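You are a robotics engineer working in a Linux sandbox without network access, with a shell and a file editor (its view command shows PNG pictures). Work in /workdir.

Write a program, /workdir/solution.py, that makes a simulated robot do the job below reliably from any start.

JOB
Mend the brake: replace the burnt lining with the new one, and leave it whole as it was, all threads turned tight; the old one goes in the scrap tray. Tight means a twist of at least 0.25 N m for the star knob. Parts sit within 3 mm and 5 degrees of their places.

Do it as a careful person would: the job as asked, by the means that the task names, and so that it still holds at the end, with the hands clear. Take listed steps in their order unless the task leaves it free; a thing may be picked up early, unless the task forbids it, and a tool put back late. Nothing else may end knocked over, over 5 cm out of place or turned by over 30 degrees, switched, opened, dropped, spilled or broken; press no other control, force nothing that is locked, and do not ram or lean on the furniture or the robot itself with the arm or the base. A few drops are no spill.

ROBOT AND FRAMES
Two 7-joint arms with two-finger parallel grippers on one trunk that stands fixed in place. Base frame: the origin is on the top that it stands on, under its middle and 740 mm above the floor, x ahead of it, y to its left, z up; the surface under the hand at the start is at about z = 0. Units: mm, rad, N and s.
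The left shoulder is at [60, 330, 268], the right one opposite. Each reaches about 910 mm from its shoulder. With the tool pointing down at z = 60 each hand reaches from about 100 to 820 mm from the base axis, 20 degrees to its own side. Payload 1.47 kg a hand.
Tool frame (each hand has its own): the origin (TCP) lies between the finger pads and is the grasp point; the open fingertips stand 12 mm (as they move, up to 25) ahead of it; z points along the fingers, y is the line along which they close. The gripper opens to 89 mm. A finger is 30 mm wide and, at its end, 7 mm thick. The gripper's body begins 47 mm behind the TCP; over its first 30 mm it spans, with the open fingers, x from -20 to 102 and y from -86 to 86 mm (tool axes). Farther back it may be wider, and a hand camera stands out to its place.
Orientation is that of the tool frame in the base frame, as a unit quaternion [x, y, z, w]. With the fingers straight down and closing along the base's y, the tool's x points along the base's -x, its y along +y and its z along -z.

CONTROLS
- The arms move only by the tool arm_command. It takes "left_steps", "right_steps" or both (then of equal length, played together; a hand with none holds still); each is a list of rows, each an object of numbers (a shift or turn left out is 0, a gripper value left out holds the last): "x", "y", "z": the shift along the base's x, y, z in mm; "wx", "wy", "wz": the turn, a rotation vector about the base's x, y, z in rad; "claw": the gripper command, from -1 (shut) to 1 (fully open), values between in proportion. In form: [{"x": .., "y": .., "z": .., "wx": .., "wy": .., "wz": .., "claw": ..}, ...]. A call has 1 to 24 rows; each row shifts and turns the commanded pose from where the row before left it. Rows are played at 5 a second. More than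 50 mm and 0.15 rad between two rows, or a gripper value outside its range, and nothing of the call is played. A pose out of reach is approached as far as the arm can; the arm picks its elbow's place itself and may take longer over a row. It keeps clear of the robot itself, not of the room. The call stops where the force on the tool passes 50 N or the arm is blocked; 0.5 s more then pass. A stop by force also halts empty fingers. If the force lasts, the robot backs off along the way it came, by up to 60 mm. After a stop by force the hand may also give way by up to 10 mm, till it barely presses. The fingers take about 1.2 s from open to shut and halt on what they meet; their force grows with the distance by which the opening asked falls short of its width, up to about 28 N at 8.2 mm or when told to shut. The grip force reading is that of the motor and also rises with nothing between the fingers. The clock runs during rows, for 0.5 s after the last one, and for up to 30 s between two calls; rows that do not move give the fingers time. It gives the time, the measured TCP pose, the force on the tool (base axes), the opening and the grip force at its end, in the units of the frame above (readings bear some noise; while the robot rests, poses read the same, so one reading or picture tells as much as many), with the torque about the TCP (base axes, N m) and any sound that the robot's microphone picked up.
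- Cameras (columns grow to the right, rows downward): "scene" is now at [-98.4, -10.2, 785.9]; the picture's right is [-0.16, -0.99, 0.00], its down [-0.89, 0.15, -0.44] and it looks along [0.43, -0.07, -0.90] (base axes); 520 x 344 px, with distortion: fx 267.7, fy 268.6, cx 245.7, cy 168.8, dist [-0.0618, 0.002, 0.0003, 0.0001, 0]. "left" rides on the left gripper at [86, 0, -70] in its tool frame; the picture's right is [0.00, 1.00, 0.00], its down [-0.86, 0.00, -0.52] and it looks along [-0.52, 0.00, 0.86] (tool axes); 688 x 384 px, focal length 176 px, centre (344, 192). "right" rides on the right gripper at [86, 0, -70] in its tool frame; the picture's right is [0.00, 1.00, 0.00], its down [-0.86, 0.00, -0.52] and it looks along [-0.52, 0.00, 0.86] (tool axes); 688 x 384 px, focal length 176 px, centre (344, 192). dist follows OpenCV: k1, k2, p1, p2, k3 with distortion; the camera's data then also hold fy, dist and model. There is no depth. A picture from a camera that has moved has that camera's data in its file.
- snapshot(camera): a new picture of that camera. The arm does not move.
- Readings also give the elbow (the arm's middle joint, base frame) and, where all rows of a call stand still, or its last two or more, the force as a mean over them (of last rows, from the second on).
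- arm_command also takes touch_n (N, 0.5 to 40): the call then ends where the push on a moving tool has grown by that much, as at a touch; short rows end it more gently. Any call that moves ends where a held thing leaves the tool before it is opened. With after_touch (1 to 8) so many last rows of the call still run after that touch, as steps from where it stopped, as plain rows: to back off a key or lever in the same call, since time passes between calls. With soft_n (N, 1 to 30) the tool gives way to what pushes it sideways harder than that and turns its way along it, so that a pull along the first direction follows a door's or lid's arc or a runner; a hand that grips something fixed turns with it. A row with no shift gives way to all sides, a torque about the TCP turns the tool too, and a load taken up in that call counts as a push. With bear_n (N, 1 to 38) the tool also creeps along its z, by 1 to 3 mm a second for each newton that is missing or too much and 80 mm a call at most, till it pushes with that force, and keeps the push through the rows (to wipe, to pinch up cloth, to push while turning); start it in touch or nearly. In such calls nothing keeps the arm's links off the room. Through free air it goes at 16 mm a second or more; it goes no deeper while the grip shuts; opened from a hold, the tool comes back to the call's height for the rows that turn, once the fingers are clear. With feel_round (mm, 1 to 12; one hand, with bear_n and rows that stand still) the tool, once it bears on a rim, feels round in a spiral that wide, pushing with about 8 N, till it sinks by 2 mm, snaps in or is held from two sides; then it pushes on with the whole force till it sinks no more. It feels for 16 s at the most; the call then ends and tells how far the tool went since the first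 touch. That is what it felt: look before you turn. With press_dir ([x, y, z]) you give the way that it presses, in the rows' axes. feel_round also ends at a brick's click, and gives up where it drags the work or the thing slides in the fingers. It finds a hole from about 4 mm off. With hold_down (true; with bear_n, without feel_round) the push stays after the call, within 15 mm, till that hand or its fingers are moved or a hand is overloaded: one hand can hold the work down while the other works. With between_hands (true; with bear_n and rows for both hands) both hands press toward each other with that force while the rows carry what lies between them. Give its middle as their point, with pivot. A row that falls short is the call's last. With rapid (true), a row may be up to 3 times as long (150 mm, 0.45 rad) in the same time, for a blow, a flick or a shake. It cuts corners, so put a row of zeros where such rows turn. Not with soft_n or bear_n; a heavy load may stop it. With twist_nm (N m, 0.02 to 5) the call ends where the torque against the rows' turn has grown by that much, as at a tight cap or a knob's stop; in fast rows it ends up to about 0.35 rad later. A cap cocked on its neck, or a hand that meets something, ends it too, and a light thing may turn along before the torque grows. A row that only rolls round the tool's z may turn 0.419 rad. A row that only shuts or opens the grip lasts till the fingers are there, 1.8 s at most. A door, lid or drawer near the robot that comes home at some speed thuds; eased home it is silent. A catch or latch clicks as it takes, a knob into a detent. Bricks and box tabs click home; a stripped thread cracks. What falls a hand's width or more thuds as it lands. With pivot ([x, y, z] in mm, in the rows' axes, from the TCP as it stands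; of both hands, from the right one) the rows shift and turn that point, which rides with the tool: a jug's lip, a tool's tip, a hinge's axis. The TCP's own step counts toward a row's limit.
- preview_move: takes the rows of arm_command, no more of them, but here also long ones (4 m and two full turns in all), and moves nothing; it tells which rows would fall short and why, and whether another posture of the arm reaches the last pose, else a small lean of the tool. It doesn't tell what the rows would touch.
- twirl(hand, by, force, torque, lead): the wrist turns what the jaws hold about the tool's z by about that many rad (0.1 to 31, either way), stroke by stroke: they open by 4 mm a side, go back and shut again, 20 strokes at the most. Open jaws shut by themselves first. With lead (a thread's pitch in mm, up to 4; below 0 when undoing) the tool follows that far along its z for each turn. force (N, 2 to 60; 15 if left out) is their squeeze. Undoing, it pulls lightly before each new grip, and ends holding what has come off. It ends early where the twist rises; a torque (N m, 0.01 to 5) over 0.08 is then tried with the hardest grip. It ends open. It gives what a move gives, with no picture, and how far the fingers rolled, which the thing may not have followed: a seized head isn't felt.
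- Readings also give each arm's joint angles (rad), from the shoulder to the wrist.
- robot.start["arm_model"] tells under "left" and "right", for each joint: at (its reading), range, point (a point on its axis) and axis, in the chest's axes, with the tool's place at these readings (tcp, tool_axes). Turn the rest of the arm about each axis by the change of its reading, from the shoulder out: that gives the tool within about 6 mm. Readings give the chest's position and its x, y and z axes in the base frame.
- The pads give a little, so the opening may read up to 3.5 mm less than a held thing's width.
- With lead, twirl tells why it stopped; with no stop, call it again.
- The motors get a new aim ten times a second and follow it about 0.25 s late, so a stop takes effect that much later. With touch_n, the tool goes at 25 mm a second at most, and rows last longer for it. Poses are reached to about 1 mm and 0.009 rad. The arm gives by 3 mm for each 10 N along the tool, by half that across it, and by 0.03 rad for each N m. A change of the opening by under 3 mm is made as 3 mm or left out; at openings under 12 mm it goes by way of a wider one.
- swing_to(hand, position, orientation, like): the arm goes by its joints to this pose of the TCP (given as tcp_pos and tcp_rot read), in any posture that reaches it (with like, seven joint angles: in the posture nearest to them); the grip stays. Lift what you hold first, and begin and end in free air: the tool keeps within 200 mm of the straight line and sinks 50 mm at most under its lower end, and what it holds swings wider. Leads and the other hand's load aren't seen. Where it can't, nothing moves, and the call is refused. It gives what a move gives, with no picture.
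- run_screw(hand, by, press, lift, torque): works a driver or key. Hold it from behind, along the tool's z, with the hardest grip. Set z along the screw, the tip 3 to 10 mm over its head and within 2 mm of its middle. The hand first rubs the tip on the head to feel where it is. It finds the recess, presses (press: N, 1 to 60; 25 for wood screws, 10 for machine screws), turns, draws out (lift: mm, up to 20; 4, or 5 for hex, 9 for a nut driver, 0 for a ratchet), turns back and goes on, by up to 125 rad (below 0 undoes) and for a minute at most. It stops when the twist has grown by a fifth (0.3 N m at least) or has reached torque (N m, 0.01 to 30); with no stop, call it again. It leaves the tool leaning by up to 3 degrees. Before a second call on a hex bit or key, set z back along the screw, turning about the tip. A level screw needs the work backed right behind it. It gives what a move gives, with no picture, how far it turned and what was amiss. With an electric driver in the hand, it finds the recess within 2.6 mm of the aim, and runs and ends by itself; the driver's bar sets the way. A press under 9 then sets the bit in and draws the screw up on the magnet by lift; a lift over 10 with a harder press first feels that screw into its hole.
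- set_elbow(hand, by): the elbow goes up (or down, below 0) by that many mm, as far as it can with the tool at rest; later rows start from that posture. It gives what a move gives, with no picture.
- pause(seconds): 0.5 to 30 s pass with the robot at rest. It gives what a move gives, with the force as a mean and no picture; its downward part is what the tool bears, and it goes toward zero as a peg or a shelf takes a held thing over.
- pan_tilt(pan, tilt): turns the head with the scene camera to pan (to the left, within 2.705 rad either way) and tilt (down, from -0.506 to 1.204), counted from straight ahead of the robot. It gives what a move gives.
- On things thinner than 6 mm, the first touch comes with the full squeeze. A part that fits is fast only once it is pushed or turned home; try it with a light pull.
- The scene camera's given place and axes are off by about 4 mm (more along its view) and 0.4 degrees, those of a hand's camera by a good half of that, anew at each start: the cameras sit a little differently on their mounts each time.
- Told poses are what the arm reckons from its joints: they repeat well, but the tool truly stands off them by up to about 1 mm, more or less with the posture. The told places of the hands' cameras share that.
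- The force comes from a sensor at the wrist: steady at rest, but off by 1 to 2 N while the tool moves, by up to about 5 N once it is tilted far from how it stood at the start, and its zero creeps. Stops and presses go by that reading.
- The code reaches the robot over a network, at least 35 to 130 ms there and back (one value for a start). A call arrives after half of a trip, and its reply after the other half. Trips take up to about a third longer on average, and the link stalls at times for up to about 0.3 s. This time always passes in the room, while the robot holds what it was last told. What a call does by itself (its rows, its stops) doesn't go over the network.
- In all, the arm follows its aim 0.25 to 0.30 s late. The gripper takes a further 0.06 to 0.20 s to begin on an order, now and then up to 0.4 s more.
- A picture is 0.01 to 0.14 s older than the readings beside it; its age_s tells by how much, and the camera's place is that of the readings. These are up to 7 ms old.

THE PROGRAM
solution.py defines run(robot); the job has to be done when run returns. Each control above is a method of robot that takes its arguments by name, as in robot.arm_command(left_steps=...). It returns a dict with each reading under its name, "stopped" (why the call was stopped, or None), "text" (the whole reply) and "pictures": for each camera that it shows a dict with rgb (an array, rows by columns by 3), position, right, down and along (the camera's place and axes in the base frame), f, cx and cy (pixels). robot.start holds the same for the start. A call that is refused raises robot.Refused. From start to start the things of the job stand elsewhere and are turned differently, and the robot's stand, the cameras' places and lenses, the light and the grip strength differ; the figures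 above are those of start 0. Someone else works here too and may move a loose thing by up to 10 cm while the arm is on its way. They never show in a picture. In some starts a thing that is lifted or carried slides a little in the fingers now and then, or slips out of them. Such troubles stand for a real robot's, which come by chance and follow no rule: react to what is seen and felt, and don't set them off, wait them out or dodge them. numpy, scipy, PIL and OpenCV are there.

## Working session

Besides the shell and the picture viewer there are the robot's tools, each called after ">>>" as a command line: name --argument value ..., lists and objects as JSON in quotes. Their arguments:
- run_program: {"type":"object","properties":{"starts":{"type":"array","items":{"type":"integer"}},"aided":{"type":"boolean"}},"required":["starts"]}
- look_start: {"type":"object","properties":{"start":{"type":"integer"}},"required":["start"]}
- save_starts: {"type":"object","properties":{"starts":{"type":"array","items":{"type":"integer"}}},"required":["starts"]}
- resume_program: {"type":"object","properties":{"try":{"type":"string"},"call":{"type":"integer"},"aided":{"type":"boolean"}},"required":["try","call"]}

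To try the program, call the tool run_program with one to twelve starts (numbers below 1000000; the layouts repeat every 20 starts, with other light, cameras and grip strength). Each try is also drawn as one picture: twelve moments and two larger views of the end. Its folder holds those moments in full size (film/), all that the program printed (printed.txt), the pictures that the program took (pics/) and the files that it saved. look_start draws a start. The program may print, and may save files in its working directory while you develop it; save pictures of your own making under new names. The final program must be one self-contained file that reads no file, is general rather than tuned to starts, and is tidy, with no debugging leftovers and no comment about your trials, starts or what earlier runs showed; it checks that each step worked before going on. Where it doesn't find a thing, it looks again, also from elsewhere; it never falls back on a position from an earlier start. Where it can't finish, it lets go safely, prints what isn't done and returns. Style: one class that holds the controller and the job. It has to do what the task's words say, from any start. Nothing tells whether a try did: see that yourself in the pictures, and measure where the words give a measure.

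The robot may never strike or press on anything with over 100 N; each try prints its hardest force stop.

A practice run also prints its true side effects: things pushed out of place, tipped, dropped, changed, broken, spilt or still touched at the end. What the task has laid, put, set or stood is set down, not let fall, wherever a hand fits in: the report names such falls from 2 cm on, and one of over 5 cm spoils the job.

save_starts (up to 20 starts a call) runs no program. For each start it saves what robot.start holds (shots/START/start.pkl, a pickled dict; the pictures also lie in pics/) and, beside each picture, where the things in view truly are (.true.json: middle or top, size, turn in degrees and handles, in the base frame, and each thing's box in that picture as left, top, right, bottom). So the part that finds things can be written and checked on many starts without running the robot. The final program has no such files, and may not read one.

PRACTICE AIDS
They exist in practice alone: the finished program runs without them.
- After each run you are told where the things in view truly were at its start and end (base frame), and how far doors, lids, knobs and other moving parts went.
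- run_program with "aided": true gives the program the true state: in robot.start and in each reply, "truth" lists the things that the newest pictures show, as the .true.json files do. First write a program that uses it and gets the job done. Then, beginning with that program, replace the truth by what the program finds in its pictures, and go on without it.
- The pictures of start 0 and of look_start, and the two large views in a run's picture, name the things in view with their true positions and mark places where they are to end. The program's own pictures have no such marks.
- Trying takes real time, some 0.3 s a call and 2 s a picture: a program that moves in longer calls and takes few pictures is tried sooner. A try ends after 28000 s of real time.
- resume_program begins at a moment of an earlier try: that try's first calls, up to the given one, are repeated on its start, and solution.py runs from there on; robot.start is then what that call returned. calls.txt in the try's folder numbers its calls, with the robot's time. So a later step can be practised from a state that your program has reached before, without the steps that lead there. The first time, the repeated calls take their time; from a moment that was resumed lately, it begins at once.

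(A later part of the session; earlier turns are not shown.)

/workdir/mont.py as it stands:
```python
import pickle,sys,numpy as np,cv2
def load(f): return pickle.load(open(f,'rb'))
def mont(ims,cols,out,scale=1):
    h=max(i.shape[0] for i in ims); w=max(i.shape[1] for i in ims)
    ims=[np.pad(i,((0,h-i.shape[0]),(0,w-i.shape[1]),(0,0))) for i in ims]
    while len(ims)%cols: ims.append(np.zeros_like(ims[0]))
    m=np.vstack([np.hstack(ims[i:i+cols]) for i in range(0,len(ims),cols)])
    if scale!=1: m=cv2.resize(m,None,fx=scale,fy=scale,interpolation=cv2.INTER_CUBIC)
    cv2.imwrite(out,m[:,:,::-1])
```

```bash
cd /workdir; cat src/c_things.py src/d_find.py
```

```text
# ---------------------------------------------------------------- the things of the job

STUD_TOP = 117.0
POST_TOP = 76.0
PITCH = 1.5

# Colours as lower and upper bounds of Picture.tints.
ORANGE = (0.03, -1.6, -1.3), (0.7, 0.1, 0.7)
YELLOW = (-0.3, -4.0, -1.2), (0.2, -0.1, 0.9)
STEEL = (-0.5, 0.08, -0.6), (0.08, 0.8, 1.2)
BLACK = (-0.5, 0.02, -3.5), (0.2, 0.8, -0.35)
BLUE = (-1.5, 0.3, -1.5), (-0.15, 2.0, 0.8)
RED = (0.35, -2.0, -1.5), (3.0, 0.6, 0.7)
WOOD = (-0.13, -0.4, -1.0), (0.2, 0.22, 0.7)


class Thing:
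    """A thing's shape and colour, and its pose once it has been seen.

    face: points on its top that show its colour. period: the turn about z after which it looks
    the same. band: the heights between which the fingers take it. seat: its height on the brake.
    """

    def __init__(self, name, solids, face, colour, period, band=None, seat=None):
        self.name, self.solids, self.face, self.colour = name, solids, face, colour
        self.period, self.band, self.seat = period, band, seat
        self.width = 2 * max(solid.radius for solid in solids)
        self.height = max(solid.z1 for solid in solids)
        self.forked = period > np.pi
        self.pose = None


def ring(radius, z):
    return np.c_[circle(radius, count=20), np.full(20, z)]


def brake_base():
    bolts = [Solid(circle(5.55, x, y, count=6), 12.7, 15.3, bevel=0.3) for x in (-33, 48.4) for y in (-48.35, 48.35)]
    solids = [Solid(box(-42.3, 58.5, -58.55, 58.55), 0, 12.7, bevel=1.5), *bolts,
              Solid(circle(28), 12.7, 36, weight=0), Solid(circle(24.9), 36, 40, bevel=0.8),
              Solid(box(-7.67, 7.67, -7.67, 7.67), 40, 70.8), Solid(circle(4.8), 70.8, STUD_TOP - 0.7, bevel=1.2),
              Solid(circle(4.2, 41.6), 12.7, POST_TOP - 1, bevel=1.2)]
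    face = grid((-25, -5, 15, 35), (-52, -40, 40, 52), [12.7])
    return Thing("brake", solids, face, BLUE, 2 * np.pi)


def lining(name, colour, seat):
    fork = [box(24, 36.95, -10, 10), box(36.95, 49.2, 4.67, 10), box(36.95, 49.2, -10, -4.67)]
    solids = [Solid(circle(26), 0, 11, circle(12.5), 1.35), *(Solid(piece, 4.1, 6.9, bevel=0.3) for piece in fork)]
    return Thing(name, solids, ring(19, 11), colour, 2 * np.pi, (0, 11), seat)


def brake_disc():
    solids = [Solid(circle(25), 0, 13, box(-8.2, 8.2, -8.2, 8.2), 0.95)]
    return Thing("brake disc", solids, ring(18, 13), STEEL, np.pi / 2, (0, 13), 51)


def spring_plate():
    solids = [Solid(circle(24), 0, 8, circle(6.35), 0.55), Solid(circle(13), 8, 28.6, circle(6.35), weight=0),
              Solid(circle(15.3), 28.6, 32, circle(6.35))]
    return Thing("spring plate", solids, ring(20, 8), YELLOW, 0, (0, 8), 75)


def star_knob():
    solids = [Solid(circle(23, lobes=7, depth=1.87, count=84), 9, 24, circle(5.6), 1.45),
              Solid(circle(12), 0, 9, circle(5.6))]
    return Thing("star knob", solids, ring(14, 24), BLACK, 2 * np.pi / 7, (9, 24), 107)


def scrap_tray():
    def rounded(radius):
        corners = circle(radius, count=24)
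        return corners + 54 * np.sign(corners + 1e-6 * corners[:, ::-1] * [-1, 1])

    solids = [Solid(rounded(11), 0, 25, rounded(8), 1.0), Solid(rounded(8), 0, 4, weight=0)]
    return Thing("scrap tray", solids, grid(span(52, 26), span(52, 26), [12]), RED, np.pi / 2)


# ---------------------------------------------------------------- the hand

FULL_GAP = 89.0


def fingertip(gap):
    """How far the fingertips stand ahead of the TCP."""
    return np.interp(gap, [0, 16, 28, 38, 46, 52, 56, 64, 75, 89], [24.4, 25.5, 25.3, 24.6, 23.8, 22.7, 22, 20.3, 17.5, 12.4])


def hand_in_view(gap):
    """What of the hand may block its own camera's view."""
    solids = [Solid(box(-20, 35, -50, 50), -110, -46)]
    for side in (-1, 1):
        solids += [Solid(box(-17, 17, *sorted([side * (gap / 2 - 1.5), side * (gap / 2 + 15)])), -47, fingertip(gap) + 2),
                   Solid(box(-19, 19, *sorted([side * (gap / 2 + 10), side * 90])), -60, fingertip(gap) - 30)]
    return solids


def hand_points(width, gap):
    """Points on the hand as it shuts from gap on a thing of that width."""
    def block(*ranges):
        return grid(*(np.linspace(low, high, 1 + int(np.ceil((high - low) / 10))) for low, high in ranges))

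    tip, side = fingertip(width), gap / 2
    half = np.concatenate([block((-15, 15), (width / 2 + 1, side + 8), (tip, tip)),
                           block((-15, 15), (side, side + 13), (-20, tip - 10)),
                           *(block((-9, 9), (side + 15 + out, side + 15 + out), (-14 - 1.2 * out, -14 - 1.2 * out))
                             for out in range(0, 33, 8)),
                           block((-21, 21), (0, 54), (-44, -44)), block((68, 103), (0, 16), (-50, -50)),
                           block((105, 105), (0, 16), (-100, -60)), block((-60, -60), (0, 22), (-130, -75)),
                           block((-50, -50), (0, 40), (-260, -140)), block((50, 50), (0, 40), (-260, -140))])
    return np.concatenate([half, half * [1, -1, 1]])


# ---------------------------------------------------------------- finding things

def thinned(arrays, count):
    pick = np.linspace(0, len(arrays[0]) - 1, min(count, len(arrays[0]))).astype(int)
    return [array[pick] for array in arrays]


def likely_places(thing, picture, count=4):
    """Where on the table the picture may show the thing standing upright, the likeliest first."""
    xs, ys = np.arange(20, 640, 3.0), np.arange(-480, 600, 3.0)
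    places = grid(xs, ys, [0])
    coloured = np.mean([picture.coloured(thing.colour, places + point) for point in thing.face], axis=0)
    merit = np.where(coloured > 0.4, np.minimum(coloured, 0.8), 0)
    tried = np.flatnonzero(merit)
    points, tangents = thinned(visible_edges(thing.solids, np.eye(4), 1e5 * UP)[:2], 60)
    turns = [upright(0, 0, 0, yaw) for yaw in np.linspace(0, thing.period, 12 if thing.width > 100 else 1, endpoint=False)]
    scores = np.zeros(len(places))
    scores[tried] = merit[tried] * np.max([picture.edge_scores(apply(turn, points), apply(turn, tangents), places[tried])
                                           .mean(1) for turn in turns], axis=0)
    found = []
    while len(found) < count and scores.max() > 0.08:
        found.append(places[scores.argmax()])
        scores[np.linalg.norm(places - found[-1], axis=1) < 0.7 * thing.width] = 0
    return found


def best_match(thing, pictures, guesses, shifts, others):
    """Of the guessed poses, each moved by each of the shifts, the one whose edges show best."""
    scores = np.zeros((len(guesses), len(shifts)))
    for row, guess in zip(scores, guesses):
        total = 1.0
        for picture in pictures:
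            points, tangents, weights = thinned(visible_edges(thing.solids, guess, picture.eye,
                                                              [*picture.blockers, *others]), 150)
            row += picture.edge_scores(apply(guess, points), tangents @ guess[:3, :3].T, shifts) @ weights
            total += weights.sum()
        row /= total
    guess, shift = np.unravel_index(scores.argmax(), scores.shape)
    return moved(guesses[guess], shifts[shift])


def fitted(thing, pictures, guess, slack, others, axes=np.eye(3)):
    """The pose near guess that fits the pictures, and how well (0 to 1) edges and colour agree with it.

    slack: how far it is expected to lie from guess, along and about the given axes.
    """
    def pose_at(values):
        return moved(guess, axes @ values[:3], axes @ values[3:])

    values, share = fit_edges([(picture, thing.solids, others) for picture in pictures],
                              lambda values: [(picture.pose, pose_at(values)) for picture in pictures],
                              slack, (2, 1.5, 1, 0.8, 0.8))
    pose = pose_at(values)
    face = apply(pose, thing.face)
    coloured = np.concatenate([picture.coloured(thing.colour, face[picture.sees(face, [(thing.solids, pose), *others])])
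                               for picture in pictures])
    return pose, share * min(1.0, (coloured.sum() + 1) / (0.5 * len(coloured) + 1))


def headings(thing, pose, reach=np.pi):
    """The pose turned about its own z, by up to reach either way, in steps fine enough for a fit."""
    turns = span(min(reach, thing.period / 2), 0.12 if thing.width < 100 else 0.06)
    return [pose @ upright(0, 0, 0, turn) for turn in turns]


class Relief:
    """A map of how high things stand over the table."""

    CELL, CORNER, SHAPE = 2.0, np.array([-100.0, -600.0]), (450, 650)
    MARGINS = 2, 4, 6, 10, 14, 20

    def __init__(self, clutter, bodies):
        heights = clutter.copy()
        for solids, pose in bodies:
            for solid in solids:
                rims = [apply(pose, np.c_[np.tile(rim, (2, 1)), np.repeat([solid.z0, solid.z1], len(rim))])
                        for rim in (solid.outline, solid.hole) if rim is not None]
                hulls = [cv2.convexHull(self.cells(rim)[:, ::-1].astype(np.int32)) for rim in rims]
                layer = cv2.fillPoly(np.zeros_like(heights), hulls, float(rims[0][:, 2].max()))
                heights = np.maximum(heights, layer)
        self.widened = [cv2.dilate(heights, cv2.getStructuringElement(cv2.MORPH_ELLIPSE, (margin + 1, margin + 1)))
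                        for margin in self.MARGINS]

    @classmethod
    def cells(cls, points):
        return np.clip(np.rint((points[..., :2] - cls.CORNER) / cls.CELL), 0, np.array(cls.SHAPE) - 1).astype(int)

    @classmethod
    def places(cls):
        return grid(*(low + cls.CELL * np.arange(count) for low, count in zip(cls.CORNER, cls.SHAPE)), [0])

    def room(self, points):
        """By how many mm points that come down from above pass all things; 0 where they meet one."""
        cells = tuple(self.cells(points).T)
        clear = [margin for margin, heights in zip(self.MARGINS, self.widened) if (points[:, 2] > heights[cells] + 1).all()]
        return max(clear, default=0)
```

```bash
cd /workdir; cat src/f_job.py
```

```text
# ---------------------------------------------------------------- the controller and the job

SHOULDER = np.array([60.0, 330.0])
TRAVEL_HEIGHT = 178.0
OPENING = 14.0
STROKE = 2 * np.pi * 5 / 7
TIGHTEN = 0.45
LOOKOUTS = [pointing_down(x, y, 270, yaw, 0.54)
            for x, y, yaw in ((330, 60, 0), (370, -130, 0), (380, 260, 0.6), (300, -60, 1.6), (400, 130, 4.4))]


class Mishap(Exception):
    """A step did not work; it may be tried again."""


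class Hopeless(Exception):
    """The job cannot be finished."""


def bearing(tool):
    return np.arctan2(tool[1, 3] - SHOULDER[1], tool[0, 3] - SHOULDER[0])


def wrist_angle(tool):
    """About what the left arm's last joint reads with the tool at this pose."""
    return wrap(yaw_and_lean(tool)[0] - bearing(tool) - np.pi)


def strain(tool):
    """How awkward a pose is for the left arm: the wrist near its stop, or the arm folded up tight."""
    twist, radius = abs(wrist_angle(tool)), norm(tool[:2, 3] - 250 * tool[:2, 2] - SHOULDER)
    return 0.05 * twist ** 2 + 15 * max(0, twist - 2.55) + max(0, 240 - radius) / 20


def line(start, end, step, turn_step, swing=None):
    """Tool poses on the way from start to end; swing is the change of yaw, where not the shortest."""
    (yaw, lean), (end_yaw, end_lean) = yaw_and_lean(start), yaw_and_lean(end)
    swing = wrap(end_yaw - yaw) if swing is None else swing
    shift = end[:3, 3] - start[:3, 3]
    count = int(np.ceil(max(norm(shift) / step, (abs(swing) + norm(end_lean - lean)) / turn_step, 1e-6)))
    return [moved(pointing_down(*start[:3, 3], yaw + share * swing), share * shift, lean + share * (end_lean - lean))
            for share in np.arange(1, count + 1) / count]


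def rows_for(start, poses):
    steps = [np.concatenate(difference(pose, before)) for before, pose in zip([start, *poses], poses)]
    return [dict(zip(("x", "y", "z", "wx", "wy", "wz"), step.tolist())) for step in steps]


class BrakeMender:
    """Takes the brake apart with the left hand, swaps the burnt lining and builds it up again."""

    def __init__(self, robot):
        self.robot, self.reading = robot, robot.start
        self.aim = self.tool
        self.mount = np.eye(4)
        self.clutter = np.zeros(Relief.SHAPE, np.float32)
        self.held = self.grip = None
        self.brake, self.tray = brake_base(), scrap_tray()
        self.knob, self.spring, self.disc = star_knob(), spring_plate(), brake_disc()
        self.upper, self.burnt = lining("upper lining", ORANGE, 64), lining("burnt lining", BLACK, 40)
        self.new = lining("new lining", ORANGE, 40)
        self.stack = [self.burnt, self.disc, self.upper, self.spring, self.knob]
        self.things = [self.brake, self.tray, self.new, *self.stack]

    # ------------------------------------------------------------ moving

    def pose_of(self, hand):
        return rigid(self.reading[hand + "_tcp_pos"], Rotation.from_quat(self.reading[hand + "_tcp_rot"]).as_rotvec())

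    @property
    def tool(self):
        return self.pose_of("left")

    @property
    def gap(self):
        return self.reading["left_finger_gap"]

    def play(self, poses, gap=None, **options):
        """Take the tool through the poses, one to a row. Returns why it stopped early, if it did."""
        for first in range(0, len(poses), 24):
            part = poses[first:first + 24]
            rows = rows_for(self.aim, part)
            if gap is not None:
                rows[0]["claw"] = float(2 * gap / FULL_GAP - 1)
            self.reading = self.robot.arm_command(left_steps=rows, **options)
            stopped, before = self.reading["stopped"], self.aim
            shift, turn = difference(self.tool, part[-1])
            if stopped and "row's line" in stopped:
                way = unit(part[-1][:3, 3] - before[:3, 3])
                self.aim = moved(part[-1], way * (way @ shift), turn)
            elif stopped or "bear_n" in options:
                self.aim = self.tool
            elif norm(shift) > 4 or norm(turn) > 0.06:
                self.aim, stopped = self.tool, "the arm fell short"
            else:
                self.aim = moved(part[-1], 0.2 * shift, 0.2 * turn)
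            self.watch_grip(stopped)
            if stopped:
                return stopped
        return None

    def watch_grip(self, stopped):
        part = self.held
        if part:
            part.pose = self.tool @ self.grip
            if self.gap < part.width - 7 or "left the tool" in (stopped or ""):
                self.held = None
                raise Mishap(f"the {part.name} slipped out of the fingers")

    def move(self, target, gap=None, step=40.0, **options):
        return self.play(line(self.aim, target, step, 0.14), gap, **options)

    def route(self, target, step=40.0, turn_step=0.14):
        """Up to where the hand clears all things, across, and down to target, within the wrist's range."""
        up, over = (raised(pose, max(0, TRAVEL_HEIGHT - pose[2, 3])) for pose in (self.aim, target))
        swing = wrist_angle(over) - self.reading["left_joint angles"][6] + bearing(over) - bearing(up)
        swing += wrap(yaw_and_lean(over)[0] - yaw_and_lean(up)[0] - swing)
        return (line(self.aim, up, step, turn_step) + [up] + line(up, over, step, turn_step, swing)
                + [over] + line(over, target, step, turn_step))

    def travel(self, target, gap=None):
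        poses = self.route(target)
        stopped = self.play(poses, gap)
        if stopped:
            raise Mishap(f"the hand was held up on its way: {stopped}")

    def reaches(self, target):
        reply = self.robot.preview_move(left_steps=rows_for(self.aim, self.route(target, 400, 1.0)))
        return "fall short" not in reply["text"]

    def feel_down(self, by, step=4.0, force=5.0):
        """Lower the tool until it meets something. Returns whether it did."""
        return bool(self.move(raised(self.aim, -by), step=step, touch_n=force))

    def open_jaws(self, gap):
        self.held = None
        self.play([self.aim], min(gap, FULL_GAP))

    def choose(self, options, part):
        """Of the tool poses, each with its cost, the best that has room for the hand and is in reach."""
        relief, points = Relief(self.clutter, self.bodies(part)), hand_points(part.width, part.width + OPENING)
        rooms = [relief.room(apply(tool, points)) for _, tool in options]
        rated = [(cost + strain(tool) + 4 / room, tool) for (cost, tool), room in zip(options, rooms) if room]
        for _, tool in sorted(rated, key=lambda option: option[0])[:80]:
            if self.reaches(tool):
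                return tool
        raise Mishap(f"there is no room for the hand at the {part.name}")

    # ------------------------------------------------------------ seeing

    def look(self):
        data = self.robot.snapshot(camera="left")["pictures"]["left"]
        return Picture(data, self.mount, [(hand_in_view(self.gap), self.tool)])

    def bodies(self, but=None):
        return [(thing.solids, thing.pose) for thing in self.things if thing is not but and thing.pose is not None]

    def seat_of(self, part, above=0.0):
        return self.brake.pose @ upright(0, 0, part.seat + above)

    def views_of(self, place, wrist_angles):
        """Pictures of a place on the table from above, one for each angle of the wrist."""
        out = place[:2] - SHOULDER
        spot = SHOULDER + unit(out) * np.clip(norm(out), 270, 640)
        pictures = []
        for angle in wrist_angles:
            view = pointing_down(*spot, TRAVEL_HEIGHT, np.arctan2(out[1], out[0]) + np.pi + angle)
            if self.reaches(view):
                self.travel(view, FULL_GAP)
                pictures.append(self.look())
        return pictures

    def confirm(self, thing, pictures, guess, reach=6.0, turn=np.pi):
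        """Take on the pose near guess at which the pictures show the thing, if there is one."""
        if not pictures:
            return False
        others, shifts = self.bodies(thing), span(reach, 1.5)
        guess = best_match(thing, pictures, headings(thing, guess, turn), grid(shifts, shifts, [0]), others)
        pose, quality = fitted(thing, pictures, guess, (3, 3, 1, 0.005, 0.005, 0.1), others)
        self.note("confirm", thing, pictures, pose, quality)
        if quality > 0.5:
            thing.pose = pose
        return quality > 0.5

    def calibrate(self, brake, place):
        """Fit the brake's pose and the camera's seat on the hand to views from all round."""
        pictures = self.views_of(place, (-2.4, -1.2, 0, 1.2, 2.4))
        if len(pictures) < 3:
            return False
        shifts = span(15, 1.5)
        guess = best_match(brake, pictures, headings(brake, upright(*place)), grid(shifts, shifts, [0]), [])
        parts = [(brake.solids, np.eye(4))] + [(part.solids, upright(0, 0, part.seat)) for part in self.stack]
        sights = [(picture, solids, [(other, guess @ at) for other, at in parts if other is not solids], seat)
                  for picture in pictures for solids, seat in parts[:-1]]

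        def poses(values):
            return rigid(values[:3], values[3:6]), moved(guess, values[6:9], values[9] * UP)

        def layout(values):
            mount, base = poses(values)
            return [(picture.told @ mount, base @ seat) for picture, _, _, seat in sights]

        values, quality = fit_edges([sight[:3] for sight in sights], layout,
                                    (3, 3, 3, 0.006, 0.006, 0.006, 3, 3, 0.3, 0.05), (4, 3, 2, 1.5, 1, 0.8, 0.8))
        self.note("calibrate", brake, pictures, poses(values)[1], quality)
        if quality > 0.5:
            self.mount, brake.pose = poses(values)
            for part in self.stack:
                part.pose = self.seat_of(part)
        return quality > 0.5

    def inspect(self, thing, place):
        return self.confirm(thing, self.views_of(place, (-0.9, 0.9)), upright(*place), reach=12)

    def search(self, thing, inspect):
        """Look the table over for a thing from one lookout after another."""
        thing.pose = None
        taken = [other.pose[:2, 3] for other in self.things if other.pose is not None and other.band]
        for lookout in LOOKOUTS:
            self.travel(lookout, FULL_GAP)
            picture = self.look()
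            self.note("search", thing, [picture], None, 0)
            for place in likely_places(thing, picture):
                if all(norm(place[:2] - other) > 20 for other in taken):
                    if inspect(thing, place):
                        return
                    taken.append(place[:2])
        raise Hopeless(f"the {thing.name} is nowhere to be seen")

    def map_clutter(self):
        """Mark as tall all that is neither bare table nor a known thing."""
        places, bare = Relief.places(), False
        for lookout in LOOKOUTS[:3]:
            self.travel(lookout)
            picture = self.look()
            self.note("clutter", self.brake, [picture], None, 0)
            bare = bare | picture.coloured(WOOD, places)
        for thing in self.things:
            bare |= np.linalg.norm(places - thing.pose[:3, 3], axis=1) < thing.width / 2 + 25
        bare |= np.linalg.norm(places[:, :2] - SHOULDER, axis=1) < 150
        other = cv2.morphologyEx((~bare).reshape(Relief.SHAPE).astype(np.uint8), cv2.MORPH_OPEN, np.ones((9, 9)))
        self.clutter = 270 * other.astype(np.float32)

    def gauge(self, part, picture):
        """Measure how the held part sits in the fingers."""
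        axes, others = self.tool[:3, :3], self.bodies(part)
        guesses = [moved(guess, turn=tilt * axes[:, 1]) for guess in headings(part, part.pose, 0.25)
                   for tilt in span(0.3, 0.1)]
        guess = best_match(part, [picture], guesses, grid(span(7, 1), [0], span(7, 1)) @ axes.T, others)
        pose, quality = fitted(part, [picture], guess, (3, 0.7, 3, 0.01, 0.1, 0.1), others, axes)
        self.note("gauge", part, [picture], pose, quality)
        if quality > 0.45:
            part.pose, self.grip = pose, inverse(self.tool) @ pose

    # ------------------------------------------------------------ taking and setting down

    def grips(self, part, goal=None):
        """Tool poses that take the part across its rim, each with its cost."""
        options, low = [], part.band[0] + 1.8
        for pitch in (0, 0.35, -0.35, 0.52, -0.52, 0.65, 0.8):
            beyond = min(15 * np.cos(pitch), 3.3 / max(np.tan(abs(pitch)), 0.01))
            side = np.sign(pitch) or 1
            corner = rigid((15 * side, 0, -fingertip(part.width)))
            for twist in np.radians(np.arange(0, 360, 7.5)):
                if part.forked and abs(np.sin(twist)) > 0.52:
                    continue
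                grip = upright(0, 0, 0, twist) @ pointing_down(beyond * side, 0, low, 0, pitch) @ corner
                cost = (pitch != 0) * (2 + 3 * abs(pitch))
                if part.period > 1:
                    cost += 0.4 * abs(np.sin(2 * twist))
                if part.forked and goal is not None:
                    cost += 0.4 * (np.cos(twist) > 0) + (pitch == 0) * min(strain(goal @ grip), 2)
                options.append((cost, part.pose @ grip))
        return options

    def reach_for(self, part, options):
        """Bring the open fingers round the part, looking once more on the way."""
        for _ in range(5):
            expected, tool = part.pose, self.choose(options(), part)
            self.travel(raised(tool, 50), part.width + OPENING)
            if not self.confirm(part, [self.look()], expected, turn=0.3):
                self.search(part, self.inspect)
            elif norm(part.pose[:3, 3] - expected[:3, 3]) < 4:
                shift, turn = difference(part.pose, expected)
                tool = moved(tool, shift * [1, 1, 0], turn * UP * part.forked)
                self.move(raised(tool, 50))
                if self.feel_down(50) and self.tool[2, 3] > tool[2, 3] + 2:
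                    raise Mishap(f"the fingers met something on the way to the {part.name}")
                return
        raise Mishap(f"the {part.name} does not stay in one place")

    def shut_on(self, part):
        self.play([self.aim], 0.0)
        if not -4 < self.gap - part.width < 2:
            self.open_jaws(part.width + OPENING)
            raise Mishap(f"the fingers missed the {part.name}")
        self.held, self.grip = part, inverse(self.tool) @ part.pose

    def lift(self, part):
        if self.move(raised(self.aim, TRAVEL_HEIGHT - self.aim[2, 3]), step=5, touch_n=15):
            raise Mishap(f"the {part.name} sticks")

    def take(self, part, goal=None):
        self.reach_for(part, lambda: self.grips(part, goal))
        self.shut_on(part)
        self.lift(part)

    def hold_at(self, pose):
        """The tool pose that puts the held part at pose."""
        return pose @ inverse(self.grip)

    def set_down(self, part, pose):
        """Lower the held part from above until it stands at pose, and let go."""
        self.gauge(part, self.look())
        self.move(self.hold_at(raised(pose, 40)))
        self.feel_down(34) or self.feel_down(10, step=1.5, force=3)
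        if part.pose[2, 3] > pose[2, 3] + 5:
            raise Mishap(f"something lies where the {part.name} was to go")
        self.open_jaws(part.width + OPENING)
        self.move(raised(self.aim, 50))

    def park(self, part):
        """Set the held part down on a free spot near the brake."""
        free = (Relief(self.clutter, self.bodies(part)).widened[0] == 0).astype(np.uint8)
        places, room = Relief.places(), Relief.CELL * cv2.distanceTransform(free, cv2.DIST_L2, 5).ravel()
        reach = np.linalg.norm(places[:, :2] - SHOULDER, axis=1)
        cost = np.linalg.norm(places - self.brake.pose[:3, 3], axis=1) + 8 * np.maximum(0, 72 - room)
        cost += 8 * np.maximum(0, np.abs(reach - 410) - 140) + 4 * np.maximum(0, 200 - places[:, 0])
        place, heading = places[cost.argmin()], yaw_of(part.pose)
        tool = self.choose([(0.2 * abs(turn), self.hold_at(upright(*place, heading + turn)))
                            for turn in span(np.pi, np.pi / 8)], part)
        self.travel(raised(tool, TRAVEL_HEIGHT - tool[2, 3]))
        self.set_down(part, tool @ self.grip)

    def scrap(self, part):
        """Set the held part down in the middle of the tray."""
        centred = upright(0, 0, 4) @ upright(-11.5, 0)
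        tool = self.choose([(0, self.hold_at(self.tray.pose @ upright(0, 0, 0, turn) @ centred))
                            for turn in span(np.pi, np.pi / 8)], part)
        self.travel(raised(tool, TRAVEL_HEIGHT - tool[2, 3]))
        self.confirm(self.tray, [self.look()], self.tray.pose)
        self.set_down(part, tool @ self.grip)

    # ------------------------------------------------------------ building up

    def align(self, part, goal, tries=4):
        """Bring the held part to goal, given in the brake's frame, by the sight of both."""
        for _ in range(tries):
            picture = self.look()
            self.gauge(part, picture)
            base, quality = fitted(self.brake, [picture], self.brake.pose, (0.5, 0.5, 0.15, 1e-4, 1e-4, 0.002),
                                   self.bodies(self.brake))
            self.note("base", self.brake, [picture], base, quality)
            target = base @ goal
            if part.period < 1:
                target = target @ upright(0, 0, 0, yaw_of(part.pose) - yaw_of(target))
            shift, turn = difference(target, part.pose)
            if norm(shift[:2]) < 0.55 and abs(shift[2]) < 1.5 and norm(turn[:2]) < 0.015 and abs(turn[2]) < 0.01:
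                return
            self.move(target @ inverse(part.pose) @ self.aim)

    def over_stud(self, part, turns):
        """Carry the held part to just above the stud. Returns its heading on the brake."""
        height = STUD_TOP + 7
        tool = self.choose([(0, self.hold_at(self.brake.pose @ upright(0, 0, height, turn))) for turn in turns], part)
        heading = yaw_of(inverse(self.brake.pose) @ tool @ self.grip)
        self.travel(raised(tool, 10))
        self.align(part, upright(0, 0, height, heading), 2 if part.seat < 70 else 4)
        return heading

    def thread_on(self, part):
        """Slide the held part down the stud to its seat, and let go."""
        heading = self.over_stud(part, np.arange(0, 6.28, part.period or 0.5))
        entry = POST_TOP + 3 if part.seat < 70 else STUD_TOP + 4
        self.feel_down(part.pose[2, 3] - entry)
        for _ in range(5):
            if part.seat < 70:
                self.align(part, upright(0, 0, entry, heading))
            left = min(part.pose[2, 3] - part.seat + 2, self.tool[2, 3] - (STUD_TOP - 44))
            self.feel_down(left, step=2, force=4)
            self.note("down", part, [], part.pose, 0)
            if part.pose[2, 3] < part.seat + 2 or self.tool[2, 3] < STUD_TOP - 42:
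                self.open_jaws(part.width + OPENING)
                self.move(raised(self.aim, 50))
                return
            self.move(raised(self.aim, entry - part.pose[2, 3]), step=4)
        raise Mishap(f"the {part.name} does not go down to its seat")

    # ------------------------------------------------------------ the knob

    def knob_grip(self, wrist):
        """The tool pose that takes the knob with the wrist at that angle."""
        height = self.knob.pose[2, 3] + self.knob.band[0] + fingertip(self.knob.width)
        return pointing_down(*self.brake.pose[:2, 3], height, bearing(self.brake.pose) + np.pi + wrist)

    def roll(self, angle, step, lead=0.0, **options):
        """Turn the tool about the upright, rising by lead for each whole turn."""
        count = int(np.ceil(abs(angle) / step))
        turns = angle * np.arange(1, count + 1) / count
        return self.play([moved(self.aim, turn * lead / (2 * np.pi) * UP, turn * UP) for turn in turns], **options)

    def pulls_off(self):
        """Whether the held knob follows a light pull; if not, the hand is back where it was."""
        before = self.aim
        if not self.move(raised(before, 6), step=1, touch_n=5):
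            return True
        self.move(before)
        return False

    def unscrew(self):
        knob = self.knob
        self.reach_for(knob, lambda: [(0, self.knob_grip(-STROKE / 2))])
        for _ in range(16):
            self.shut_on(knob)
            self.roll(STROKE, 0.38, PITCH)
            if self.pulls_off():
                return self.lift(knob)
            self.open_jaws(knob.width + OPENING)
            self.roll(-STROKE, 0.4)
        raise Hopeless("the star knob does not come off")

    def screw_on(self):
        knob = self.knob
        start = yaw_of(self.knob_grip(STROKE / 2) @ self.grip) - yaw_of(self.brake.pose)
        self.over_stud(knob, [start])
        self.feel_down(14, step=1, force=4)
        for _ in range(16):
            self.note("stroke", knob, [], knob.pose, 0)
            stopped = self.roll(-STROKE, 0.19, bear_n=4, twist_nm=TIGHTEN)
            self.note("stroke end", knob, [], knob.pose, 0)
            self.open_jaws(knob.width + OPENING)
            if stopped:
                return
            self.roll(STROKE, 0.4)
            self.shut_on(knob)

    # ------------------------------------------------------------ the job

    def note(self, *things):
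        pass

    def clear_right_hand(self):
        start = self.pose_of("right")
        rows = rows_for(start, line(start, pointing_down(260, -540, 380), 40, 0.14))
        self.reading = self.robot.arm_command(right_steps=rows)

    def mend(self):
        self.clear_right_hand()
        self.search(self.brake, self.calibrate)
        self.search(self.tray, self.inspect)
        self.search(self.new, self.inspect)
        self.map_clutter()
        self.unscrew()
        self.park(self.knob)
        for part in self.spring, self.upper, self.disc:
            self.take(part)
            self.park(part)
        self.take(self.burnt)
        self.scrap(self.burnt)
        for part in self.new, self.disc, self.upper, self.spring:
            self.take(part, self.seat_of(part))
            if tilt_of(self.grip) < 2.9:
                self.park(part)
                self.take(part, self.seat_of(part))
            self.thread_on(part)
            self.confirm(part, [self.look()], self.seat_of(part), turn=0.2)
        self.take(self.knob)
        self.screw_on()
        self.travel(LOOKOUTS[0])


def run(robot):
    BrakeMender(robot).mend()
```

```bash
cd /workdir; cat dev.py vislib.py; cat runs/014_start1/printed.txt; ls runs runs/014_start1
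```

```text
# ================================================================ development only
import pickle, traceback, time
np.set_printoptions(suppress=True, precision=2, linewidth=200)
TRUE = {"upper lining": "lining", "new lining": "lining"}

def true_pose(truth, thing, near):
    c = [t for t in truth or [] if t['name'] == TRUE.get(thing.name, thing.name) and 'centre' in t]
    if not c: return None
    t = min(c, key=lambda t: norm(np.array(t['centre']) - near))
    a = np.radians(t['yaw'] + 90)
    xy = np.array(t['centre'][:2]) - 11.5 * thing.forked * np.array([np.cos(a), np.sin(a)])
    return upright(*xy, np.mean(t['foot_top_z']) - t['size'][2] / 2, a), t['tilt']

class Dev(BrakeMender):
    count = 0
    truth = None
    SAVE = True
    def look(self):
        reply = self.robot.snapshot(camera="left")
        self.truth = reply.get('truth')
        p = Picture(reply["pictures"]["left"], self.mount, [(hand_in_view(self.gap), self.tool)])
        Dev.count += 1
        p.index = Dev.count
        if self.SAVE:
            pickle.dump(dict(pic=reply["pictures"]["left"], truth=self.truth, mount=self.mount, gap=self.gap, tool=self.tool,
                             held=self.held and self.held.name, poses={t.name: t.pose for t in self.things}), open(f'p{Dev.count:03d}.pkl', 'wb'))
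        return p
    def log(self, *a):
        print(f"{self.reading['clock']:6.1f}", *a)
    def note(self, what, thing, pictures, pose, quality):
        text = f"  {what} {thing.name} {[p.index for p in pictures]} q={quality:.2f}"
        if pose is not None:
            text += f" at {pose[:3, 3]} yaw {np.degrees(yaw_of(pose)):.1f} tilt {np.degrees(tilt_of(pose)):.1f}"
            t = true_pose(self.truth if pictures else self.reading.get('truth'), thing, pose[:3, 3])
            if t: text += f" | err {np.round(pose[:3, 3] - t[0][:3, 3], 1)} {np.degrees(wrap(yaw_of(pose) - yaw_of(t[0]), thing.period or 1e-9)):.1f} tilt {t[1]}"
        if not pictures and pose is not None:
            text += f" F {self.reading['left_wrist_force']} T {self.reading['left_wrist_torque']}"
        self.log(text)
    def play(self, poses, gap=None, **options):
        stopped = super().play(poses, gap, **options)
        if stopped: self.log('    stop:', stopped[:90], self.tool[:3, 3], 'F', self.reading['left_wrist_force'], 'T', self.reading['left_wrist_torque'])
        if 'sound' in self.reading['text']: self.log('    SOUND', [l for l in self.reading['text'].split('\n') if 'sound' in l])
        return stopped
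    def choose(self, options, part):
        tool = super().choose(options, part)
        yaw, lean = yaw_and_lean(tool)
        self.log(f"  choose {part.name} {tool[:3, 3]} yaw {np.degrees(yaw):.0f} lean {np.degrees(norm(lean)):.0f} wrist {wrist_angle(tool):.2f} elbow {self.reading['left_elbow']}")
        return tool

def traced(name):
    def method(self, *a, **k):
        self.log(name.upper(), *[x.name for x in a if isinstance(x, Thing)])
        return getattr(BrakeMender, name)(self, *a, **k)
    return method
for name in ('search', 'take', 'park', 'scrap', 'thread_on', 'unscrew', 'screw_on', 'find', 'tighten', 'recover'):
    if hasattr(BrakeMender, name): setattr(Dev, name, traced(name))

def run(robot):
    d = Dev(robot); t0 = time.process_time()
    try:
        d.mend()
    except Exception:
        print(traceback.format_exc())
    cv2.imwrite('clutter.png', (Relief(d.clutter, d.bodies()).widened[0] * 2).clip(0, 255).astype(np.uint8)[::-1, ::-1])
    print('mount', d.mount[:3, 3], np.degrees(turn_of(d.mount)), 'pictures', Dev.count, 'cpu', round(time.process_time() - t0))
import glob,pickle
_src=''.join(open(f).read() for f in sorted(glob.glob('/workdir/src/[a-e]_*.py')))
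exec(_src)
from mont import mont,load
np.set_printoptions(suppress=True,precision=2,linewidth=160)
def overlay(pic,bodies,scale=5,pad=12,crop=None,others=()):
    px=[pic.outline(s,T,[b for b in bodies if b[0] is not s or b[1] is not T]+list(others)) for s,T in bodies]
    allp=np.concatenate([p[1] for p in px])
    if crop is None:
        if not len(allp): return np.zeros((10,10,3),np.uint8)
        a=np.maximum(allp.min(0)-pad,0).astype(int); b=(allp.max(0)+pad).astype(int)
    else: a,b=np.array(crop[0]),np.array(crop[1])
    im=np.clip(pic.rgb[a[1]:b[1],a[0]:b[0]]*min(2.0,110/np.median(pic.rgb)),0,255).astype(np.uint8)
    im=cv2.resize(im,None,fx=scale,fy=scale,interpolation=cv2.INTER_CUBIC)
    for p in px:
        for q,w in zip(p[1],p[3]):
            c=((q-a+0.5)*scale-0.5)
            cv2.circle(im,tuple(np.rint(c*16).astype(int)),12,(0,255,0) if w>0.35 else (255,0,255),-1,cv2.LINE_AA,4)
    return im[::-1,::-1]
import os,re
_TRUE={"upper lining": "lining", "new lining": "lining"}
def true_pose(truth, thing, near):
    c = [t for t in truth or [] if t['name'] == _TRUE.get(thing.name, thing.name) and 'centre' in t]
    if not c: return None
    t = min(c, key=lambda t: norm(np.array(t['centre']) - near))
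    a = np.radians(t['yaw'] + 90)
    xy = np.array(t['centre'][:2]) - 11.5 * thing.forked * np.array([np.cos(a), np.sin(a)])
    return upright(*xy, np.mean(t['foot_top_z']) - t['size'][2] / 2, a), t['tilt']
def all_things():
    return {t.name:t for t in [brake_base(),scrap_tray(),star_knob(),spring_plate(),brake_disc(),lining("upper lining", ORANGE, 64), lining("burnt lining", BLACK, 40),lining("new lining", ORANGE, 40)]}
TH=all_things()
def pic(run,i):
    d=load(f'/workdir/runs/{run}/p{i:03d}.pkl')
    p=Picture(d['pic'],d['mount'],[(hand_in_view(d['gap']),d['tool'])]); p.d=d; p.index=i
    return p
def others_of(p,name): return [(TH[n].solids,T) for n,T in p.d['poses'].items() if n!=name and T is not None]
def crop(p,point,half=60,scale=4,gain=None):
    c=p.project(np.asarray(point,float)).astype(int); a=np.maximum(c-half,0)
    im=np.clip(p.rgb[a[1]:a[1]+2*half,a[0]:a[0]+2*half]*(gain or min(2.0,110/np.median(p.rgb))),0,255).astype(np.uint8)
    return cv2.resize(im,None,fx=scale,fy=scale,interpolation=cv2.INTER_CUBIC)[::-1,::-1],(a,a+2*half)
   3.9 SEARCH brake
   6.1   search brake [1] q=0.00
  22.6   calibrate brake [2, 3, 4, 5, 6] q=0.76 at [309.72  49.9    0.03] yaw 0.2 tilt 0.0
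  22.6 SEARCH scrap tray
  39.7   search scrap tray [7] q=0.00
  48.6   confirm scrap tray [8, 9] q=0.74 at [ 453.29 -218.34   -0.1 ] yaw 17.2 tilt 0.1 | err [-0.7 -0.3 -0.1] 0.2 tilt 0
  48.6 SEARCH new lining
  56.7   search new lining [10] q=0.00
  66.4   confirm new lining [11, 12] q=0.86 at [289.23 201.35  -0.16] yaw 150.7 tilt 0.0 | err [ 0.2 -0.1 -0.2] -0.3 tilt 0
  75.5   clutter brake [13] q=0.00
  78.1   clutter brake [14] q=0.00
  81.7   clutter brake [15] q=0.00
  81.7 UNSCREW
  81.7   choose star knob [309.72  49.9  139.83] yaw 3 lean 0 wrist -2.24 elbow [69.9, 351.0, 564.9]
  85.6   confirm star knob [16] q=0.86 at [309.99  50.25 106.45] yaw 0.4 tilt 0.0 | err [-0.   0.2 -0.5] 0.4 tilt 0
  96.2     stop: stopped in row 4 (left hand): the force on the tool changed by as much as was asked; the c [310.1  49.  141.6] F [-0.5, -0.3, -0.3] T [-0.01, 0.02, 0.02]
 107.6     stop: stopped in row 2 (left hand): the force on the tool changed by as much as was asked; the c [310.2  48.8 142.5] F [-0.1, -0.4, -0.4] T [-0.06, 0.0, 0.03]
 119.0     stop: stopped in row 3 (left hand): the force on the tool changed by as much as was asked; the c [310.2  48.9 144.1] F [-0.2, -0.3, -0.5] T [-0.02, 0.02, 0.03]
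 130.3     stop: stopped in row 3 (left hand): the force on the tool changed by as much as was asked; the c [310.1  49.2 144.7] F [-0.2, -0.1, -0.5] T [-0.02, 0.01, 0.02]
 141.8     stop: stopped in row 4 (left hand): the force on the tool changed by as much as was asked; the c [310.2  49.2 145.8] F [-0.9, 0.1, -0.5] T [0.0, -0.08, 0.02]
 152.8     stop: stopped in row 3 (left hand): the force on the tool changed by as much as was asked; the c [310.4  48.9 147.2] F [0.0, -0.2, -0.3] T [0.01, 0.08, 0.03]
 164.3     stop: stopped in row 4 (left hand): the force on the tool changed by as much as was asked; the c [310.2  49.4 148.5] F [0.0, 0.2, -0.3] T [-0.01, 0.02, 0.02]
 178.0 PARK star knob
 178.0   choose star knob [308.99 -82.06  34.75] yaw -123 lean 1 wrist 2.03 elbow [10.1, 309.8, 561.0]
 180.4   gauge star knob [17] q=0.47 at [307.23 -84.59 139.97] yaw -132.8 tilt 2.8 | err [-1.8 -3.6 -3.5] 1.2 tilt 0
 186.8     stop: stopped in row 7 (left hand): the force on the tool changed by as much as was asked; the c [310.9 -80.7  34.4] F [-0.5, 0.1, 0.2] T [-0.03, -0.06, -0.01]
 189.1 TAKE spring plate
 189.1   choose spring plate [309.72  49.9  100.26] yaw 135 lean 0 wrist 0.06 elbow [171.0, 245.9, 531.0]
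 194.1   confirm spring plate [18] q=0.84 at [310.16  49.85  75.47] yaw 0.4 tilt 0.0 | err [ 0.2 -0.2  0.5] 0.0 tilt 0
 204.2 PARK spring plate
 204.2   choose spring plate [441.58  49.91  25.03] yaw 113 lean 0 wrist -0.54 elbow [17.9, 323.0, 563.1]
 206.5   gauge spring plate [19] q=0.64 at [440.87  50.74 153.11] yaw -22.0 tilt 0.2 | err [-0.1  0.7  0.1] 0.0 tilt 0
 212.7     stop: stopped in row 7 (left hand): the force on the tool changed by as much as was asked; the c [442.7  49.7  25.8] F [0.1, 0.1, 0.2] T [0.0, 0.0, 0.0]
 214.9 TAKE upper lining
 214.9   choose upper lining [309.72  49.9   88.53] yaw -180 lean 0 wrist 0.85 elbow [171.0, 277.1, 539.1]
 218.7   confirm upper lining [20] q=0.77 at [309.86  50.2   64.04] yaw 0.1 tilt 0.0 | err [0.4 0.2 0. ] 0.1 tilt 0
 229.2 PARK upper lining
 229.2   choose upper lining [194.13  49.94  25.06] yaw 157 lean 0 wrist 0.73 elbow [15.1, 320.0, 561.9]
 231.4   gauge upper lining [21] q=0.73 at [193.65  50.22 152.58] yaw -22.9 tilt 1.1 | err [-0.7 -0.1 -0.9] -0.9 tilt 0
 237.5     stop: stopped in row 7 (left hand): the force on the tool changed by as much as was asked; the c [194.9  49.5  24.9] F [-0.2, -0.1, 0.3] T [-0.03, 0.03, 0.0]
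 239.8 TAKE brake disc
 239.8   choose brake disc [309.72  49.9   75.89] yaw -180 lean 0 wrist 0.85 elbow [3.1, 326.9, 559.9]
 242.6   confirm brake disc [22] q=0.89 at [309.95  50.11  51.04] yaw -2.7 tilt 0.0 | err [-0.   0.1  0. ] -2.7 tilt 0
 253.7 PARK brake disc
 253.7   choose brake disc [208.04 -52.11  26.16] yaw -180 lean 0 wrist 1.21 elbow [12.8, 319.0, 562.1]
 256.0   gauge brake disc [23] q=0.89 at [207.61 -51.8  151.18] yaw -0.2 tilt 0.2 | err [-0.4  0.2  0.2] -0.2 tilt 0
 261.9     stop: stopped in row 6 (left hand): the force on the tool changed by as much as was asked; the c [209.1 -52.   25.9] F [-0.3, 1.7, 3.2] T [0.16, -0.05, 0.01]
 264.0 TAKE burnt lining
 264.0   choose burnt lining [305.73  49.36  68.98] yaw -172 lean 30 wrist 0.99 elbow [102.0, 270.8, 556.9]
 267.2   confirm burnt lining [24] q=0.61 at [310.3   49.91  39.77] yaw 0.4 tilt 0.0 | err [ 0.8 -0.1 -0.2] 0.4 tilt 0
 278.5 SCRAP burnt lining
 278.5   choose burnt lining [ 448.38 -203.46   33.45] yaw 115 lean 30 wrist -0.20 elbow [-69.1, 322.0, 535.9]
 282.9   confirm scrap tray [25] q=0.89 at [ 453.88 -218.25    0.13] yaw 17.0 tilt 0.1 | err [-0.1 -0.3  0.1] 0.0 tilt 0
 282.9   gauge burnt lining [26] q=0.84 at [ 450.76 -206.59  147.85] yaw -73.2 tilt 0.3 | err [-0.1  0.4 -0.2] 0.8 tilt 0
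 289.5     stop: stopped in row 7 (left hand): the force on the tool changed by as much as was asked; the c [ 449.7 -205.1   33.9] F [-0.2, -0.1, 0.3] T [0.06, -0.09, 0.02]
 291.9 TAKE new lining
 291.9   choose new lining [289.24 201.34  24.34] yaw 151 lean 0 wrist 0.00 elbow [260.9, 229.0, 462.9]
 296.7   confirm new lining [27] q=0.19 at [283.39 207.66  -0.18] yaw 137.9 tilt 0.0 | err [-45.1  -2.9  -0.2] -8.1 tilt 0
 296.7 SEARCH new lining
 303.9   search new lining [28] q=0.00
 313.1   confirm new lining [29, 30] q=0.00 at [ 632. -468.    0.] yaw 41.3 tilt 0.0 | err [ 436.7 -517.3    0. ] 63.3 tilt 0
 322.5   confirm new lining [31, 32] q=0.24 at [468.55 352.95  -0.  ] yaw 84.1 tilt 0.0 | err [ 95.9 132.2  -0. ] -62.9 tilt 0
 332.4   search new lining [33] q=0.00
 342.4   confirm new lining [34, 35] q=0.80 at [372.65 221.21  -0.49] yaw 147.3 tilt 0.0 | err [ 0.   0.5 -0.5] 0.3 tilt 0
 342.4   choose new lining [372.66 221.21  24.01] yaw -55 lean 0 wrist 2.51 elbow [25.8, 433.0, 544.9]
 348.1   confirm new lining [36] q=0.70 at [372.95 221.18  -0.59] yaw 147.6 tilt 0.0 | err [ 0.3  0.4 -0.6] 0.6 tilt 0
 361.8 THREAD_ON new lining
 361.8   choose new lining [308.17  49.83 149.22] yaw 158 lean 0 wrist 0.46 elbow [17.9, 409.8, 551.9]
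 367.1   gauge new lining [37] q=0.73 at [308.78  50.33 134.37] yaw 1.5 tilt 1.7 | err [-0.7  0.3 -1.1] 1.5 tilt 0
 367.1   base brake [37] q=0.67 at [309.68  49.98   0.04] yaw 0.2 tilt 0.0
 368.4   gauge new lining [38] q=0.77 at [309.52  50.25 123.7 ] yaw -0.1 tilt 0.7 | err [-1.   1.  -2.3] 0.9 tilt 1
 368.4   base brake [38] q=0.69 at [309.76  50.     0.04] yaw 0.2 tilt 0.0
 372.0   gauge new lining [39] q=0.59 at [308.72  50.7   80.15] yaw 1.0 tilt 2.5 | err [-1.8  0.9 -1.9] -0.0 tilt 1
 372.0   base brake [39] q=0.62 at [309.88  50.3    0.05] yaw 0.2 tilt 0.0
 373.3   gauge new lining [40] q=0.72 at [310.44  49.36  78.59] yaw 2.2 tilt 2.9 | err [-1.1  0.6 -0.9] 1.2 tilt 1
 373.3   base brake [40] q=0.60 at [310.02  50.28   0.04] yaw 0.2 tilt 0.0
 374.6   gauge new lining [41] q=0.70 at [309.89  50.57  79.68] yaw -0.4 tilt 0.3 | err [-0.6  0.2 -1.3] 1.6 tilt 2
 374.6   base brake [41] q=0.59 at [309.86  50.13   0.05] yaw 0.2 tilt 0.0
 375.9   gauge new lining [42] q=0.70 at [310.27  50.23  78.5 ] yaw 0.2 tilt 0.3 | err [-0.2  0.  -1.5] 1.2 tilt 2
 375.9   base brake [42] q=0.60 at [309.98  50.06   0.04] yaw 0.2 tilt 0.0
 380.2   down new lining [] q=0.00 at [310.48  50.48  46.9 ] yaw 0.7 tilt 0.2 | err [-0.   0.3 -1.6] 1.7 tilt 2 F [0.1, -0.3, -1.0] T [0.05, 0.0, -0.01]
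 382.5   confirm new lining [43] q=0.74 at [310.33  49.06  39.95] yaw 1.1 tilt 0.0 | err [-0.2  0.3 -0. ] 0.1 tilt 0
 382.5 TAKE brake disc
 382.5   choose brake disc [208.93 -51.43  24.74] yaw 87 lean 0 wrist -0.42 elbow [93.2, 356.2, 563.1]
 386.7   confirm brake disc [44] q=0.82 at [208.59 -52.13  -0.28] yaw 0.2 tilt 0.1 | err [-0.4 -0.1 -0.3] 3.2 tilt 0
Traceback (most recent call last):
  File "solution.py", line 1118, in run
    d.mend()
    ~~~~~~^^
  File "solution.py", line 1043, in mend
    self.take(part, self.seat_of(part))
    ~~~~~~~~~^^^^^^^^^^^^^^^^^^^^^^^^^^
  File "solution.py", line 1110, in method
    return getattr(BrakeMender, name)(self, *a, **k)
           ~~~~~~~~~~~~~~~~~~~~~~~~~~^^^^^^^^^^^^^^^
  File "solution.py", line 888, in take
    self.lift(part)
    ~~~~~~~~~^^^^^^
  File "solution.py", line 882, in lift
    if self.move(raised(self.aim, TRAVEL_HEIGHT - self.aim[2, 3]), step=5, touch_n=15):
       ~~~~~~~~~^^^^^^^^^^^^^^^^^^^^^^^^^^^^^^^^^^^^^^^^^^^^^^^^^^^^^^^^^^^^^^^^^^^^^^
  File "solution.py", line 693, in move
    return self.play(line(self.aim, target, step, 0.14), gap, **options)
           ~~~~~~~~~^^^^^^^^^^^^^^^^^^^^^^^^^^^^^^^^^^^^^^^^^^^^^^^^^^^^
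  File "solution.py", line 1097, in play
    stopped = super().play(poses, gap, **options)
  File "solution.py", line 679, in play
    self.watch_grip(stopped)
    ~~~~~~~~~~~~~~~^^^^^^^^^
  File "solution.py", line 690, in watch_grip
    raise Mishap(f"the {part.name} slipped out of the fingers")
<run_path>.Mishap: the brake disc slipped out of the fingers

mount [-1.98 -1.05  2.29] [0.01 0.03 0.06] pictures 44 cpu 20
runs:
002_start0
003_start0
004_start0
005_start0
006_start0
007_start0
008_start1
008_start13
008_start5
008_start6
008_start7
009_start1
010_start0
011_start17
012_start17
013_start0
014_start1

runs/014_start1:
calls.txt
clutter.png
film
film.png
p001.pkl
p002.pkl
p003.pkl
p004.pkl
p005.pkl
p006.pkl
p007.pkl
p008.pkl
p009.pkl
p010.pkl
p011.pkl
p012.pkl
p013.pkl
p014.pkl
p015.pkl
p016.pkl
p017.pkl
p018.pkl
p019.pkl
p020.pkl
p021.pkl
p022.pkl
p023.pkl
p024.pkl
p025.pkl
p026.pkl
p027.pkl
p028.pkl
p029.pkl
p030.pkl
p031.pkl
p032.pkl
p033.pkl
p034.pkl
p035.pkl
p036.pkl
p037.pkl
p038.pkl
p039.pkl
p040.pkl
p041.pkl
p042.pkl
p043.pkl
p044.pkl
pics
printed.txt
solution.py
```

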